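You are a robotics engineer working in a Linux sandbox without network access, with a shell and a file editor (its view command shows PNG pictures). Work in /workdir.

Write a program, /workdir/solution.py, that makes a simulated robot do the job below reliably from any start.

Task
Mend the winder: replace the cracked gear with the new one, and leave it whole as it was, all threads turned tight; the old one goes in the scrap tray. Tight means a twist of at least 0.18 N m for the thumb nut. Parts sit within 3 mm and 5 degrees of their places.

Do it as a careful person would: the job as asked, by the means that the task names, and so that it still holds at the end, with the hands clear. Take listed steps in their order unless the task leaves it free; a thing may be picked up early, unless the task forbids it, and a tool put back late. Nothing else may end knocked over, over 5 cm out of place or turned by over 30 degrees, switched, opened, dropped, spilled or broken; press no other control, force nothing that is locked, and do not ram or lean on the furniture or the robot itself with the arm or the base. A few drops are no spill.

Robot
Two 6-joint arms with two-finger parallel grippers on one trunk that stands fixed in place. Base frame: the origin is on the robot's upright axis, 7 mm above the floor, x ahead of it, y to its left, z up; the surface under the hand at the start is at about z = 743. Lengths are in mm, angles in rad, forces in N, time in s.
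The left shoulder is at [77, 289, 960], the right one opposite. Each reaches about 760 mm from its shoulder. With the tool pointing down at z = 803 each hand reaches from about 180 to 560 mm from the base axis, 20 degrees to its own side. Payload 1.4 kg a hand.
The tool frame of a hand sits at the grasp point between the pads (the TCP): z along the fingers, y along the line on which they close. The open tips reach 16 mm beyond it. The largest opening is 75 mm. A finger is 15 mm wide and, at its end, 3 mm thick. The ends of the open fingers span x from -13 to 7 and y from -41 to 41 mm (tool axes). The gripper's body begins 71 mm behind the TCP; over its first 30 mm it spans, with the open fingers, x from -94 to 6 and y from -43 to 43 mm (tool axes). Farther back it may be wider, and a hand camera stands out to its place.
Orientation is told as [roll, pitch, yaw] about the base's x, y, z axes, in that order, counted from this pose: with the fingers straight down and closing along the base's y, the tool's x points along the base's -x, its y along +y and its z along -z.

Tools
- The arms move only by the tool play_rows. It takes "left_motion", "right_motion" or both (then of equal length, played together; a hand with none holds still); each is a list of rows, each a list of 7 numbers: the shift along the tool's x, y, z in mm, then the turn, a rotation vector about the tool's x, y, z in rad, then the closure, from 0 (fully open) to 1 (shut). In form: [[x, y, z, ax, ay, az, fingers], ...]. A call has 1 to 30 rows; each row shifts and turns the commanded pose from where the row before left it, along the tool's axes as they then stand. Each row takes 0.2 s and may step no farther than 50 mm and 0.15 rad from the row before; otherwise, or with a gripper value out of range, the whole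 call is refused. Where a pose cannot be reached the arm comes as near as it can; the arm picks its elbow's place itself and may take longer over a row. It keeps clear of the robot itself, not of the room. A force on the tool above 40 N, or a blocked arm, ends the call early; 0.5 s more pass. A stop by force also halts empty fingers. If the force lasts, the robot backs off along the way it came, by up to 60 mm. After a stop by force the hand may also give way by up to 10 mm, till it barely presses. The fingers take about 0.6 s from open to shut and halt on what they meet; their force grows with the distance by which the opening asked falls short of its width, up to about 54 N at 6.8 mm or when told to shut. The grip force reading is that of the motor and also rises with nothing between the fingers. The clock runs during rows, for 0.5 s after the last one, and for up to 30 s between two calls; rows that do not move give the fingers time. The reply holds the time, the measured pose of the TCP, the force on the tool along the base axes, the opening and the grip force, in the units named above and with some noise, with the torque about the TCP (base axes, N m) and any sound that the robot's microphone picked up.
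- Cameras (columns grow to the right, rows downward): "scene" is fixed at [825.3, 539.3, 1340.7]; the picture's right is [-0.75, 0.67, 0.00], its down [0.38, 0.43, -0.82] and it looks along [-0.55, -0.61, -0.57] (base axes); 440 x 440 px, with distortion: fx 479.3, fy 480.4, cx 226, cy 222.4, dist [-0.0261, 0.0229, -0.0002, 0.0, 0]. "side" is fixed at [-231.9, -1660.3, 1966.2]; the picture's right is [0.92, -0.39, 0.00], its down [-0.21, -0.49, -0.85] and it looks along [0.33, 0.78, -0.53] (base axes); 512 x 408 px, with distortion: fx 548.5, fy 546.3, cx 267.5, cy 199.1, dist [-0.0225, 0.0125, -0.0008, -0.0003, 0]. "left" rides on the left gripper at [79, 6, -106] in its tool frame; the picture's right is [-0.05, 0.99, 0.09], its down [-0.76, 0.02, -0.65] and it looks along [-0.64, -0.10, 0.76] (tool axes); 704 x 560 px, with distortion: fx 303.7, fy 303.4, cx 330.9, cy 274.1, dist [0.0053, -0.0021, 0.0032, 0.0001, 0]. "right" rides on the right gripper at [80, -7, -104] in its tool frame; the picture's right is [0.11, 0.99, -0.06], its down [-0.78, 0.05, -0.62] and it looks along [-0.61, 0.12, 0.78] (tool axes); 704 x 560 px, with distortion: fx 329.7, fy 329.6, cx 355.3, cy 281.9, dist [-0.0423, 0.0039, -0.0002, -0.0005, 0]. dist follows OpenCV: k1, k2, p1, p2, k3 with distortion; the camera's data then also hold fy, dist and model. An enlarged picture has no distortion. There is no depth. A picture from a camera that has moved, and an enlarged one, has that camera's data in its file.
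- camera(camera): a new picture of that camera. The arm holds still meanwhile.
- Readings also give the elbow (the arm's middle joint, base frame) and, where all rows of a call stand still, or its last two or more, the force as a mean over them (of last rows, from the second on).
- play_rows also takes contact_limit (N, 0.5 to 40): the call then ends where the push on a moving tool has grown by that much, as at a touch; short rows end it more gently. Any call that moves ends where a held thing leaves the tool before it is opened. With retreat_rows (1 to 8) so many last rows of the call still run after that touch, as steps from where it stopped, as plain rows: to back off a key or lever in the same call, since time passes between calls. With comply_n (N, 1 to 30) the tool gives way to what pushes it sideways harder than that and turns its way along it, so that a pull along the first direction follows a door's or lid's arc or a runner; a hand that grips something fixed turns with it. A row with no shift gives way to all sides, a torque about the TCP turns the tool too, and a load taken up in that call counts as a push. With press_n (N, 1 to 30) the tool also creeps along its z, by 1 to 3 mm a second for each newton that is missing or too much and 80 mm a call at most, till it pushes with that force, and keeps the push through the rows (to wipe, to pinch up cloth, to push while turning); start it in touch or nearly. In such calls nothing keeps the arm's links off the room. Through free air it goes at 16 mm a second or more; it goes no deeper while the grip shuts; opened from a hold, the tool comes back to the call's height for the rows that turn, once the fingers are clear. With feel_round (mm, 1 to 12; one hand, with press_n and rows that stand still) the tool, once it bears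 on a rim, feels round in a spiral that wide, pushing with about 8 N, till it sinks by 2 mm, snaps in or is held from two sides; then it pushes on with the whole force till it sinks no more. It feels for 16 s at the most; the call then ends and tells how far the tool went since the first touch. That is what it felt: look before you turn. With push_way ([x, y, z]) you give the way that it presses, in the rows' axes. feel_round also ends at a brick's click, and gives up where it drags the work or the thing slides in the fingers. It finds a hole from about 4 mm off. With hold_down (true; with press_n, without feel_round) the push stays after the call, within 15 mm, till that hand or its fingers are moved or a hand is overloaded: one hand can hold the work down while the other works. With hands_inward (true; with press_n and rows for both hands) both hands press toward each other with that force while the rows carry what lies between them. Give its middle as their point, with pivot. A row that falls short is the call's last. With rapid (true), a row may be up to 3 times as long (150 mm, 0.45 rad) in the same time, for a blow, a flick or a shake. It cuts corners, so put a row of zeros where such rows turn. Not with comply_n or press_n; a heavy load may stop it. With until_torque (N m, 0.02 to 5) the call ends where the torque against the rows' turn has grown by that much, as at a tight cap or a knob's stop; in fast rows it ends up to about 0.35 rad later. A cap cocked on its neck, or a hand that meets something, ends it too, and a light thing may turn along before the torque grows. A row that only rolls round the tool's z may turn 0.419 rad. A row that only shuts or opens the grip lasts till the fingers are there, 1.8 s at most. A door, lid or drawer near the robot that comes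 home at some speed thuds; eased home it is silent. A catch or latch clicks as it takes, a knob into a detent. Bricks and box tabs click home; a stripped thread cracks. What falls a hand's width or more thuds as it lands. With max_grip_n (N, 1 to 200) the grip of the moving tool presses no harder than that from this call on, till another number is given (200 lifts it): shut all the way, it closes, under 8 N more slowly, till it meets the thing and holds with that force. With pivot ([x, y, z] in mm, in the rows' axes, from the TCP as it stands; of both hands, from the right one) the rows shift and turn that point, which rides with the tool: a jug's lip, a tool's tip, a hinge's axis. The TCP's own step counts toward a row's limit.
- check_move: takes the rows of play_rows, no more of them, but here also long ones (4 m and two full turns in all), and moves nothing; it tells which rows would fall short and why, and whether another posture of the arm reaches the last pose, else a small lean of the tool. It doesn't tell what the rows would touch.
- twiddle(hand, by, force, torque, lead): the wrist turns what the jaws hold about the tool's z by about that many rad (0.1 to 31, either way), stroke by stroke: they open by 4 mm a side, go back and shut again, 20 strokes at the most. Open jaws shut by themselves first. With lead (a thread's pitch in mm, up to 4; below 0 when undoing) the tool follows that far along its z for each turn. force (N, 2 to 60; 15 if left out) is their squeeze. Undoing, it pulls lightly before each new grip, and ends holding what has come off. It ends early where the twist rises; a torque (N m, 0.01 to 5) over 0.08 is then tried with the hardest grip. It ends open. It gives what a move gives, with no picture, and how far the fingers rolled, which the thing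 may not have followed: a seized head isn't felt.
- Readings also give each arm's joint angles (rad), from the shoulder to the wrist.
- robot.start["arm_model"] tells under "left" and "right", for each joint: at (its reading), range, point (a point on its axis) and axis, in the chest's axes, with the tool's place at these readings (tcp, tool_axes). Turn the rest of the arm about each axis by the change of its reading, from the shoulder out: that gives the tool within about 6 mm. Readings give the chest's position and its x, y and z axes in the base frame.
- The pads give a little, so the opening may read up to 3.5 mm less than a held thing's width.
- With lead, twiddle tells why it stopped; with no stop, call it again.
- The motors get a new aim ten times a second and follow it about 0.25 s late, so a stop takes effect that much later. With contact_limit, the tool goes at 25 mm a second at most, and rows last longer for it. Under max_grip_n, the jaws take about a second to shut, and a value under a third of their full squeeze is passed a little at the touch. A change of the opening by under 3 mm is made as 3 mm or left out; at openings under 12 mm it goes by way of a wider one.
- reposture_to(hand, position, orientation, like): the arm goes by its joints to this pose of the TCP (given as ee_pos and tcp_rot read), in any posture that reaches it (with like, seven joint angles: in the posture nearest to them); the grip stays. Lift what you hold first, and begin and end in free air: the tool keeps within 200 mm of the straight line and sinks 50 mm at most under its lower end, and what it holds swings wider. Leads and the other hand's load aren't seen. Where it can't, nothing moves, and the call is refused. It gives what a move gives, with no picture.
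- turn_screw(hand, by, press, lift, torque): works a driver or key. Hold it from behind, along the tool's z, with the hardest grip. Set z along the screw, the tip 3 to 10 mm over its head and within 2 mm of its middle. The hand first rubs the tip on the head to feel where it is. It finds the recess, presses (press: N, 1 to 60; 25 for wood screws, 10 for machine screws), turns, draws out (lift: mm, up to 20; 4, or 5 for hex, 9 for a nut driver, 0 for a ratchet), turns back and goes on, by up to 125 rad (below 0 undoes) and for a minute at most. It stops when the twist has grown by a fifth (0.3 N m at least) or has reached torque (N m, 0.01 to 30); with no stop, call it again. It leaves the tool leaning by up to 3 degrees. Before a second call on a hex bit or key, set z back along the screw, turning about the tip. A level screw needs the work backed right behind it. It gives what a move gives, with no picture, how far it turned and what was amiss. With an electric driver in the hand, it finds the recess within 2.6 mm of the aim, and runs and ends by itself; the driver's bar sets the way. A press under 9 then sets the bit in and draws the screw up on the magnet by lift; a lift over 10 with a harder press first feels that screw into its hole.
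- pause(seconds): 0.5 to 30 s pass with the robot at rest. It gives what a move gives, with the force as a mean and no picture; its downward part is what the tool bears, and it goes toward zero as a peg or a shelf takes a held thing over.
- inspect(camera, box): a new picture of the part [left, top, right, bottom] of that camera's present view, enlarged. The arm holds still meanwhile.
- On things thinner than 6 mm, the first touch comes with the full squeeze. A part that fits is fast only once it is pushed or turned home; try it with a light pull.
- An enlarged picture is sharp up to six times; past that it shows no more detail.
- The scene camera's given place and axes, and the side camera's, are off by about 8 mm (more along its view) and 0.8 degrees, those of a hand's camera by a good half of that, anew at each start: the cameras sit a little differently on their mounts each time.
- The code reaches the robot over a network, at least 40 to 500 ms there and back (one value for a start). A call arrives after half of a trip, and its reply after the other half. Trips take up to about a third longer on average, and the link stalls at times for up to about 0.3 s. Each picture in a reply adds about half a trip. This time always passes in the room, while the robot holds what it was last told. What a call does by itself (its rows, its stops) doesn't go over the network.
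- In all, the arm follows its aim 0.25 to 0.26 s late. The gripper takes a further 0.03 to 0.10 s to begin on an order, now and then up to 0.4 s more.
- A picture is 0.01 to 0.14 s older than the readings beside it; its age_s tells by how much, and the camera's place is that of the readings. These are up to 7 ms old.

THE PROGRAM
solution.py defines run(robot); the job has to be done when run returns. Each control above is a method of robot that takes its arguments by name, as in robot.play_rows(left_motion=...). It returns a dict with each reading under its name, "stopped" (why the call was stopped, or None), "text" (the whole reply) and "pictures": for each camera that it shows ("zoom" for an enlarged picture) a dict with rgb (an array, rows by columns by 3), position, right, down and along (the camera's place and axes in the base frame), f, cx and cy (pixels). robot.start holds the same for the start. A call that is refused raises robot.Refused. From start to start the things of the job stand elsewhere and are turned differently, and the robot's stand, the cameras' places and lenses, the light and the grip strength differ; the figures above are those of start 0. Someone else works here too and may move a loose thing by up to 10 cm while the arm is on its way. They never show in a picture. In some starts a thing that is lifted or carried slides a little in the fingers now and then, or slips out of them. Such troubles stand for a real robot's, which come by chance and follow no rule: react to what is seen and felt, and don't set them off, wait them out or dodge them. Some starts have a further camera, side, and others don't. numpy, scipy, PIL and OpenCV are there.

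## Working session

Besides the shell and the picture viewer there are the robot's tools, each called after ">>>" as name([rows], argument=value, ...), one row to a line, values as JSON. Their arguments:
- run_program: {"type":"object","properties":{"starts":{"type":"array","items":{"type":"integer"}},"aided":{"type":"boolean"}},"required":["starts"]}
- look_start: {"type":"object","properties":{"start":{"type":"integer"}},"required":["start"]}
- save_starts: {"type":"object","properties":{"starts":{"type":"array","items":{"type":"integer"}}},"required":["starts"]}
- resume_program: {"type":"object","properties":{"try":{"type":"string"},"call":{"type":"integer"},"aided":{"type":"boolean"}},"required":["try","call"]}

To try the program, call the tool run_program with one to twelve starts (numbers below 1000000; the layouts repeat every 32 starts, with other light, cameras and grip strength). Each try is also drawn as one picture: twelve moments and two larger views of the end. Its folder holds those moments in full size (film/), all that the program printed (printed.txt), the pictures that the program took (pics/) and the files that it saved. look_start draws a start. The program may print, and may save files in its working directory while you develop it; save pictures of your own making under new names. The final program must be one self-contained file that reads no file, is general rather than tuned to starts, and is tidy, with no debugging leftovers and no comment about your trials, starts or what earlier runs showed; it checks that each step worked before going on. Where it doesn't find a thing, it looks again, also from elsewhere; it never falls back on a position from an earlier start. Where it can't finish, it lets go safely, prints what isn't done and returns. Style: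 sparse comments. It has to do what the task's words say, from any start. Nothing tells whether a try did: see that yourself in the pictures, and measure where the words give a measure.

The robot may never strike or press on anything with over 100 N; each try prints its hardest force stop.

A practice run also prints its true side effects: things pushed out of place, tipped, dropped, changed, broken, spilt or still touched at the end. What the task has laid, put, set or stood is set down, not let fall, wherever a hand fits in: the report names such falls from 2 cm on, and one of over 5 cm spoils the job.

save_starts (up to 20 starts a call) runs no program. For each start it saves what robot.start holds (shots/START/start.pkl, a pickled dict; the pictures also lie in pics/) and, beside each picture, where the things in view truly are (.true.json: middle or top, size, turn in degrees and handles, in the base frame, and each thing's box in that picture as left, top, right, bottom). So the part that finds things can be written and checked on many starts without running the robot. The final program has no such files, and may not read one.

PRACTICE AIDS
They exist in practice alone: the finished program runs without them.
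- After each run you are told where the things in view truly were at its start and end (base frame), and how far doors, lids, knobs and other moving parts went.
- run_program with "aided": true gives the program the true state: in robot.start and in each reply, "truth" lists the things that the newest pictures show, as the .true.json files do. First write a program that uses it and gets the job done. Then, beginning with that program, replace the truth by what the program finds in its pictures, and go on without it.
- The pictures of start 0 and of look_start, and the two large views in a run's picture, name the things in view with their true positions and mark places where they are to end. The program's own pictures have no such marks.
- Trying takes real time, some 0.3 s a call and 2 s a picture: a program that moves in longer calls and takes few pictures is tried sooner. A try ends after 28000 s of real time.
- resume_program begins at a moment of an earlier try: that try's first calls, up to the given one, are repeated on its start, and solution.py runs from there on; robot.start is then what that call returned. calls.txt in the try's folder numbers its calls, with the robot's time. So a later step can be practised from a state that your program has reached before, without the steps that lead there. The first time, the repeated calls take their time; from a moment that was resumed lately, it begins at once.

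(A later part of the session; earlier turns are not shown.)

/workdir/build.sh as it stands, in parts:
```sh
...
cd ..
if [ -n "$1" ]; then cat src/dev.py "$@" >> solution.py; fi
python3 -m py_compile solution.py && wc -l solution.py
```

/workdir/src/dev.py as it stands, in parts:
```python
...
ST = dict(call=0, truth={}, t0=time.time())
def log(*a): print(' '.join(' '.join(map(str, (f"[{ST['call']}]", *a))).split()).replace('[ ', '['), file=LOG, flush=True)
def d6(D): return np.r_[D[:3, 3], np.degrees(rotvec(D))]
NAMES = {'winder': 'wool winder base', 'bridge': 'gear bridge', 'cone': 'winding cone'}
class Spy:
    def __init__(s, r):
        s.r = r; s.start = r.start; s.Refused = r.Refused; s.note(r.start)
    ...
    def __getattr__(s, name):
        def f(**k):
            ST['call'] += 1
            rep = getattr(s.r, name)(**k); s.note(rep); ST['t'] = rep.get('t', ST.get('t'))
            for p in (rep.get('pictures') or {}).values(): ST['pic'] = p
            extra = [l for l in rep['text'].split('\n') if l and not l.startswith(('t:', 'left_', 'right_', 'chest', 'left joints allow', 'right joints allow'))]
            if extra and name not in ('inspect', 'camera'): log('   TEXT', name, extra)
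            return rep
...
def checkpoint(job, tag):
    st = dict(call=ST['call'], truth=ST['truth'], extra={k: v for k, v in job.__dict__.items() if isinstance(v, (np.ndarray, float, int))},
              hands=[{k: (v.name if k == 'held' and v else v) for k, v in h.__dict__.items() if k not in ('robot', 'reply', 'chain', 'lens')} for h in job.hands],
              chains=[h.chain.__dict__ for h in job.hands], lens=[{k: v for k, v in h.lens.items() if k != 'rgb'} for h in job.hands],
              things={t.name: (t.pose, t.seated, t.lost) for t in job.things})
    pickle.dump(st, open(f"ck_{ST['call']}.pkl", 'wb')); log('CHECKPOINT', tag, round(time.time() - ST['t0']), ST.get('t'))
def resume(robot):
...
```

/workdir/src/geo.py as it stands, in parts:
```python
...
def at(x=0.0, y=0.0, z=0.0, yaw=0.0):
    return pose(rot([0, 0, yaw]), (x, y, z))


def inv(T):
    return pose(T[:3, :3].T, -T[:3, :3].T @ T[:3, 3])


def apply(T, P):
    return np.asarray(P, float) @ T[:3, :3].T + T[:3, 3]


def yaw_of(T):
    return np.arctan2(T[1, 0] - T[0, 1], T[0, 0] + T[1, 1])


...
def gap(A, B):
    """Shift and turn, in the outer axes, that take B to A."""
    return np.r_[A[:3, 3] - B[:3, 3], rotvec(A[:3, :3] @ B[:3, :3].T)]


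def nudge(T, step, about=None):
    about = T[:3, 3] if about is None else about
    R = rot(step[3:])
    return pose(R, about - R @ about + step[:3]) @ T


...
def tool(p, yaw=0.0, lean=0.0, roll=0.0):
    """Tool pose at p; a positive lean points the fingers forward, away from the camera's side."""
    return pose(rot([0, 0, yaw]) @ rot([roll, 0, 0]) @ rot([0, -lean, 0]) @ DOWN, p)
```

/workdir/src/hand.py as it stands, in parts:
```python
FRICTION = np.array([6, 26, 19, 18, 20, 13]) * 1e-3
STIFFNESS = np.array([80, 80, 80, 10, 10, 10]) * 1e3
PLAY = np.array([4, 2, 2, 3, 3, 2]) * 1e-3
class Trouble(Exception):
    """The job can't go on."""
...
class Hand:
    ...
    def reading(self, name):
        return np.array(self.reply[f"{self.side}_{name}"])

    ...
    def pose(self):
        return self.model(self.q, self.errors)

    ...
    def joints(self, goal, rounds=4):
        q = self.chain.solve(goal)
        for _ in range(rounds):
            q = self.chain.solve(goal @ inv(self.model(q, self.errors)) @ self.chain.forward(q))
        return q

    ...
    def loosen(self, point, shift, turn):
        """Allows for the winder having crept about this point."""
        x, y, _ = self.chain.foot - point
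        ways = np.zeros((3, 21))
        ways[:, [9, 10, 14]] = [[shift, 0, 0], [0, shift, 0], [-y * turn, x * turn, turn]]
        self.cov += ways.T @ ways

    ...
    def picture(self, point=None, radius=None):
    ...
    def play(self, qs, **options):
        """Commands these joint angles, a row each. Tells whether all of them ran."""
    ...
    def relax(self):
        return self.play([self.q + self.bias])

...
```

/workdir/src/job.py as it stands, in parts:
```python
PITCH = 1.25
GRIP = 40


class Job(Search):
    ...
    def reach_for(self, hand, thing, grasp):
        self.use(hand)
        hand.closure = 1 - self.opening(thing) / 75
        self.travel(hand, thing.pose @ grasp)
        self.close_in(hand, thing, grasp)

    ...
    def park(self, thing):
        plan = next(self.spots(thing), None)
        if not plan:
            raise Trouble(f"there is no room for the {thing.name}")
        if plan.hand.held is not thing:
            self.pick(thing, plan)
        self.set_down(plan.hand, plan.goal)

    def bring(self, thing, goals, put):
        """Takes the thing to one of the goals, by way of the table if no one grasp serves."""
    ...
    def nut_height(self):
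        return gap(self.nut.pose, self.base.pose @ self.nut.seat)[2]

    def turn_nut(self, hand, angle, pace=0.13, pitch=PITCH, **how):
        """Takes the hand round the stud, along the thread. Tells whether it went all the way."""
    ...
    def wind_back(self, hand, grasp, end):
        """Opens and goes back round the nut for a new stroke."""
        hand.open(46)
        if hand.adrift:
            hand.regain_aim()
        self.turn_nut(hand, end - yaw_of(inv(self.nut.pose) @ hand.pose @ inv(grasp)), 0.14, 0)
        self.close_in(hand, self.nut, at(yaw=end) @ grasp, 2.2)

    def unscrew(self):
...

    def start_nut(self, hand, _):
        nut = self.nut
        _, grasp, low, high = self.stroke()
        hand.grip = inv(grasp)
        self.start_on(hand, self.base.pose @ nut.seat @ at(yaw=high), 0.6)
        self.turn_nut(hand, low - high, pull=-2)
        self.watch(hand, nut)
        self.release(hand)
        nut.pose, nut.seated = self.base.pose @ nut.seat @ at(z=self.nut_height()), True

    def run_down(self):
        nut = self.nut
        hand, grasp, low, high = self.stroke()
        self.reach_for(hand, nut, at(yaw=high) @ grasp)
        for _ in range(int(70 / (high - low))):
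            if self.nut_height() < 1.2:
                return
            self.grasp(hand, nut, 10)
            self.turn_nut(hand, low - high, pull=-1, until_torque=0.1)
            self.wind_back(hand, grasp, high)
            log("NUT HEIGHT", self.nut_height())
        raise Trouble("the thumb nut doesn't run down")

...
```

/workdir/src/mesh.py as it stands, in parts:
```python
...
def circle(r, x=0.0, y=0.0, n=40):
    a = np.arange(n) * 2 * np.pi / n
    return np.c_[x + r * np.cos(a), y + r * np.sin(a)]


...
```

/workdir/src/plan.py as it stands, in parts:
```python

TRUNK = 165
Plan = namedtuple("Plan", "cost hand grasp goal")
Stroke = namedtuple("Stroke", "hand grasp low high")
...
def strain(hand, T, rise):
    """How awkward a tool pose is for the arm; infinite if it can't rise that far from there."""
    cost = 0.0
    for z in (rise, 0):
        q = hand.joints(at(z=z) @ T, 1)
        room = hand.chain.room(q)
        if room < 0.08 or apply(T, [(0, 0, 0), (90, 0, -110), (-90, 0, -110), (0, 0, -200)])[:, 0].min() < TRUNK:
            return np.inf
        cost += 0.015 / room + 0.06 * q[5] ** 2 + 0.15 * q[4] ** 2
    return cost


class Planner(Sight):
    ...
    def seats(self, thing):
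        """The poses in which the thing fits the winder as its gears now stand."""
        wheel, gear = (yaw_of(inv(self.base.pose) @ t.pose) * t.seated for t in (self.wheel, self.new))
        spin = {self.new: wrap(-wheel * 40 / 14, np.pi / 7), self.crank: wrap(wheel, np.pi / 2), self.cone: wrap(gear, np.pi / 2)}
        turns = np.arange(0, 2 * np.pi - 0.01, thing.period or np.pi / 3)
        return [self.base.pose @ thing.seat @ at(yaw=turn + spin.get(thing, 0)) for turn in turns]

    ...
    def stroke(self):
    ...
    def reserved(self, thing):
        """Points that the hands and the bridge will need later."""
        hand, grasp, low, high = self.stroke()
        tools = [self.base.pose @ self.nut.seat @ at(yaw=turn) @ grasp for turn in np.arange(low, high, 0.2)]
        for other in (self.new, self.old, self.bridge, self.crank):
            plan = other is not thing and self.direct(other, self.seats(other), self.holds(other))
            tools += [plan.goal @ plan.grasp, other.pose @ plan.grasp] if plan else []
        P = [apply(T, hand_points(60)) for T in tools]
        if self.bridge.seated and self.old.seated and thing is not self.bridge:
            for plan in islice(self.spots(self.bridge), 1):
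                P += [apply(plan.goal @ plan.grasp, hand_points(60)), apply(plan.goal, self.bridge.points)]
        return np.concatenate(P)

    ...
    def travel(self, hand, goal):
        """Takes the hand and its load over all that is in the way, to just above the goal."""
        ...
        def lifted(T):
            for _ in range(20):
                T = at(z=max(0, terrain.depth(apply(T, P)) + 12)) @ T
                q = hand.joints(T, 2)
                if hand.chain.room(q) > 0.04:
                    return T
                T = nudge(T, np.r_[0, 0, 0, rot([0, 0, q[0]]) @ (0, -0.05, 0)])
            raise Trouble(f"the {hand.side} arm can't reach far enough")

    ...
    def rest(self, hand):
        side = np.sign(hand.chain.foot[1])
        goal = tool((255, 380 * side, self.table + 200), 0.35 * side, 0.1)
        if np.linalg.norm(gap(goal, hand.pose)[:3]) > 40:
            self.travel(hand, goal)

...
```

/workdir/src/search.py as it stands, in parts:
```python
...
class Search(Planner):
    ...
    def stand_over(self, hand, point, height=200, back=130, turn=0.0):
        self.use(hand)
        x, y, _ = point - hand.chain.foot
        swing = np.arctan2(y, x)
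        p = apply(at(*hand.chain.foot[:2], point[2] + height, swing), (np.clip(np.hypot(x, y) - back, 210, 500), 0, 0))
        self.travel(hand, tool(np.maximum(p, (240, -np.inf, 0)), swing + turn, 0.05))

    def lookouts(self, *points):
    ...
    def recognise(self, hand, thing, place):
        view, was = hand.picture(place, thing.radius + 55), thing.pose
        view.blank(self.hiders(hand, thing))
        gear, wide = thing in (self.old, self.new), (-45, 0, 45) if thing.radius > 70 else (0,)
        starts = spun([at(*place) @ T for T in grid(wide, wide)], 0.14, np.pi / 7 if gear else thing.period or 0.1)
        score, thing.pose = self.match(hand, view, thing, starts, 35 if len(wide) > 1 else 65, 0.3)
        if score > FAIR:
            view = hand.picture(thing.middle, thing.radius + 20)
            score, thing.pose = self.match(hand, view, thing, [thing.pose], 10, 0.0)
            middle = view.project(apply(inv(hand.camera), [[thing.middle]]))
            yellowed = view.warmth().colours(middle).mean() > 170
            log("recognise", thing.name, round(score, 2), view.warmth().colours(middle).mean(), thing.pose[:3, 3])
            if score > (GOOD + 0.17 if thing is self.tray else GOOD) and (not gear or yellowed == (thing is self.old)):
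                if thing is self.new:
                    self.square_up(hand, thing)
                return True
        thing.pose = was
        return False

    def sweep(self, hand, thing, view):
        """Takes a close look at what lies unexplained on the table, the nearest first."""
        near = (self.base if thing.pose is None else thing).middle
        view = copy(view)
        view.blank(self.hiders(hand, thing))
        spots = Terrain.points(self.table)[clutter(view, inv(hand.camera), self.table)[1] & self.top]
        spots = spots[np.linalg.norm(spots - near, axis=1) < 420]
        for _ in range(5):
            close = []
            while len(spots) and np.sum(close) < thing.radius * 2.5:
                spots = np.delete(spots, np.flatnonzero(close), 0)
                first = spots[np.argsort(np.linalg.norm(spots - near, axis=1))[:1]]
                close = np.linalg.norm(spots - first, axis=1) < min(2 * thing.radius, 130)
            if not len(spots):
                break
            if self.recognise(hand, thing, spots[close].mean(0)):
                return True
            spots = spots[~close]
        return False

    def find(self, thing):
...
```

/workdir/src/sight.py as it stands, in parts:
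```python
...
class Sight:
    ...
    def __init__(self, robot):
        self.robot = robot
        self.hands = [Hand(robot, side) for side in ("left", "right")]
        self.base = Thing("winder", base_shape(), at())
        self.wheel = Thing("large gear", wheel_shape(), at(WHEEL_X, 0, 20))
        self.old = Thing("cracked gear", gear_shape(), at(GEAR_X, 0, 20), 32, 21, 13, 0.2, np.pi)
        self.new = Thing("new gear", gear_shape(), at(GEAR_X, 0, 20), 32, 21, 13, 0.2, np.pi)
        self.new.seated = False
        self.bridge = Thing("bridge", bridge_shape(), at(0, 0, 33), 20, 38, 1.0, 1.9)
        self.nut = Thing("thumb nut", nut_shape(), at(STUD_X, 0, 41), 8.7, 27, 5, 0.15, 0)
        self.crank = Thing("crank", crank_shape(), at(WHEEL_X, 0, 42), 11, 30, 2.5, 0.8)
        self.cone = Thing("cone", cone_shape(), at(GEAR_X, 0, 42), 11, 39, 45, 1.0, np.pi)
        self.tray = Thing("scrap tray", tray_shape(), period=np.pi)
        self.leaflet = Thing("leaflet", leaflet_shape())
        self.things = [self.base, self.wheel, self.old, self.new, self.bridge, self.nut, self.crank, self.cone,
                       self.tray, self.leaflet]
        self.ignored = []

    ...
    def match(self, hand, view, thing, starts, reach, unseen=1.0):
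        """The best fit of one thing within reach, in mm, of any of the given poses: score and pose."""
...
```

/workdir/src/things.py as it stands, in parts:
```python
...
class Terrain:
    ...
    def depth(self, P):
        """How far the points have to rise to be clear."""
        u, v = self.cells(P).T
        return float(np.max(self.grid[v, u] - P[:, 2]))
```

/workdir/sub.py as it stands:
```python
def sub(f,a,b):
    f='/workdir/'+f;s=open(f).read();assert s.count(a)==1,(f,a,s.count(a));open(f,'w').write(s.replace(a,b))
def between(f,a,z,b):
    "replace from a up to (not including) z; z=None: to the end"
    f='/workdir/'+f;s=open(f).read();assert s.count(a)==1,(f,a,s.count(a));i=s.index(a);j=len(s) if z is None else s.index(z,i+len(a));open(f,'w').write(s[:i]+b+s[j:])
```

```bash
cd /workdir
cat > /tmp/ed.py <<'E'
from sub import *
sub('src/hand.py','[80, 80, 80, 10, 10, 10]','[80, 80, 80, 10, 10, 5]')
sub('src/plan.py','TRUNK = 165\n','''TRUNK = 152
BULK = np.array([(x, side * y, z) for x, y, z in ((104, 28, -88), (104, 28, -135), (8, 72, -56), (8, 72, -130),
                                                  (-96, 72, -56), (-96, 72, -130), (-10, 35, -240)) for side in (1, -1)])
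''')
sub('src/plan.py','apply(T, [(0, 0, 0), (90, 0, -110), (-90, 0, -110), (0, 0, -200)])[:, 0].min() < TRUNK','apply(T, BULK)[:, 0].min() < TRUNK')
sub('src/plan.py','''                T = at(z=max(0, terrain.depth(apply(T, P)) + 12)) @ T
''','''                T = at(x=max(0, TRUNK - 6 - apply(T, BULK)[:, 0].min())) @ T
                T = at(z=max(0, terrain.depth(apply(T, P)) + 12)) @ T
''')
sub('src/plan.py','for other in (self.new, self.old, self.bridge, self.crank):','for other in self.parts:')
sub('src/sight.py','''        self.things = [self.base, self.wheel, self.old, self.new, self.bridge, self.nut, self.crank, self.cone,
                       self.tray, self.leaflet]
''','''        self.parts = [self.old, self.new, self.bridge, self.nut, self.crank, self.cone]
        self.things = [self.base, self.wheel, *self.parts, self.tray, self.leaflet]
''')
sub('src/search.py','''        self.travel(hand, tool(np.maximum(p, (240, -np.inf, 0)), swing + turn, 0.05))
''','''        self.travel(hand, tool(p, swing + turn, 0.05))

    def get_sight(self, hand, point, radius):
        P = apply(inv(hand.camera), point + np.c_[circle(radius, n=8), np.zeros(8)])
        if np.any(np.abs(P[:, :2]) > P[:, 2:] * (1.0, 0.8)) or P[:, 2].mean() > 380:
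            self.stand_over(hand, point, 150, 30)
''')
sub('src/search.py','''        view, was = hand.picture(place, thing.radius + 55), thing.pose
''','''        self.get_sight(hand, place, 0)
        view, was = hand.picture(place, thing.radius + 55), thing.pose
''')
sub('src/search.py','''            view = hand.picture(thing.middle, thing.radius + 20)
            score, thing.pose = self.match(hand, view, thing, [thing.pose], 10, 0.0)''','''            self.get_sight(hand, thing.middle, thing.radius)
            view = hand.picture(thing.middle, thing.radius + 25)
            score, thing.pose = self.match(hand, view, thing, [thing.pose], 25, 0.0)''')
sub('src/search.py','''        spots = spots[np.linalg.norm(spots - near, axis=1) < 420]
''','''        reach = np.min([np.linalg.norm((spots - h.chain.foot)[:, :2], axis=1) for h in self.hands], 0)
        spots = spots[(np.linalg.norm(spots - near, axis=1) < 420) & (reach < 700)]
''')
between('src/job.py','    def run_down(',None,'''    def tighten(self, hand):
        """Turns on in small steps. Tells whether the twist, less the wrist's friction, got well past the mark."""
        self.grasp(hand, self.nut, 200)
        start, axis, twists = hand.pose, self.nut.pose[:3, 3], [0.0]
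        for angle in np.arange(1, 31) * -0.015:
            hand.play([hand.joints(nudge(start, np.r_[0, 0, 0, 0, 0, angle], axis)) + hand.bias] * 3)
            twists.append(hand.reading("ft_torque")[2] - hand.friction[5] * STIFFNESS[5])
            log("tighten", round(angle, 3), round(yaw_of(hand.pose @ inv(start)), 3), round(twists[-1], 2), gap(hand.pose, start)[:3])
            if np.mean(twists[-2:]) > 1.7 * TIGHT:
                break
        hand.relax()
        hand.loosen(self.base.middle, 1, 0.03)
        return np.mean(twists[-2:]) > 1.7 * TIGHT

    def screw_on(self):
        nut = self.nut
        if not nut.seated:
            self.bring(nut, self.seats(nut), self.start_nut)
        hand, grasp, low, high = self.stroke()
        self.reach_for(hand, nut, at(yaw=high) @ grasp)
        for _ in range(int(70 / (high - low)) + 3):
            self.grasp(hand, nut, 10)
            snug = not self.turn_nut(hand, low - high, pull=-1, until_torque=0.1)
            self.wind_back(hand, grasp, high)
            log("NUT HEIGHT", self.nut_height())
            if snug and self.nut_height() < 1.5:
                tight = self.tighten(hand)
                self.wind_back(hand, grasp, high)
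                if tight:
                    return
        raise Trouble("the thumb nut doesn't come tight")

    def persist(self, step, *things):
        for tries_left in range(6, -1, -1):
            try:
                for thing in self.things:
                    if thing.lost:
                        self.find(thing)
                return step(*things)
            except Mishap as mishap:
                log("MISHAP", mishap)
                if not tries_left:
                    raise

    def steps(self):
        return [("find the winder", self.survey),
                ("take off the cone", self.park, self.cone),
                ("take off the crank", self.park, self.crank),
                ("take off the thumb nut", self.remove_nut),
                ("take off the bridge", self.park, self.bridge),
                ("put the cracked gear in the scrap tray", self.scrap_old),
                ("fit the new gear", self.refit, self.new),
                ("put back the bridge", self.refit, self.bridge),
                ("screw on the thumb nut", self.screw_on),
                ("put back the crank", self.refit, self.crank),
                ("put back the cone", self.refit, self.cone)]
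''')
sub('src/job.py','''    def start_nut(''','''    def remove_nut(self):
        if self.nut.seated:
            self.unscrew()
        self.park(self.nut)

    def start_nut(''')
sub('src/job.py','GRIP = 40\n','GRIP = 40\nTIGHT = 0.18\n')
sub('src/dev.py','''            if extra and name''','''            if any('left the tool' in l for l in extra): log('SLIP', ST['t'])
            if extra and name''')
E
./py /tmp/ed.py
cat > exp/full.py <<'E'
import traceback
def run(robot):
    job = resume(robot) if 'STATE' in globals() else Job(Spy(robot))
    try:
        for k, (name, *step) in enumerate(job.steps()):
            if k < getattr(job, 'done', 0): continue
            job.persist(*step); job.done = k + 1; checkpoint(job, name)
        for h in job.hands: job.rest(h)
        log('ALL DONE')
    except Exception: log('FAILED', traceback.format_exc()[-500:])
E
./build.sh exp/full.py
cat > sum.sh <<'E'
#!/bin/bash
# sum.sh run : one short report per start
for d in /workdir/runs/$(printf %03d $1)_*; do echo "== $(basename $d): $(grep CHECKPOINT $d/log.txt | tail -1 | cut -c1-80)"; grep -E "MISHAP|SLIP|ALL DONE|heard" $d/log.txt | cut -c1-120 | head -${2:-8}; grep FAILED $d/log.txt | tail -c 130; done
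E
chmod +x sum.sh
```

```text
1649 solution.py
```

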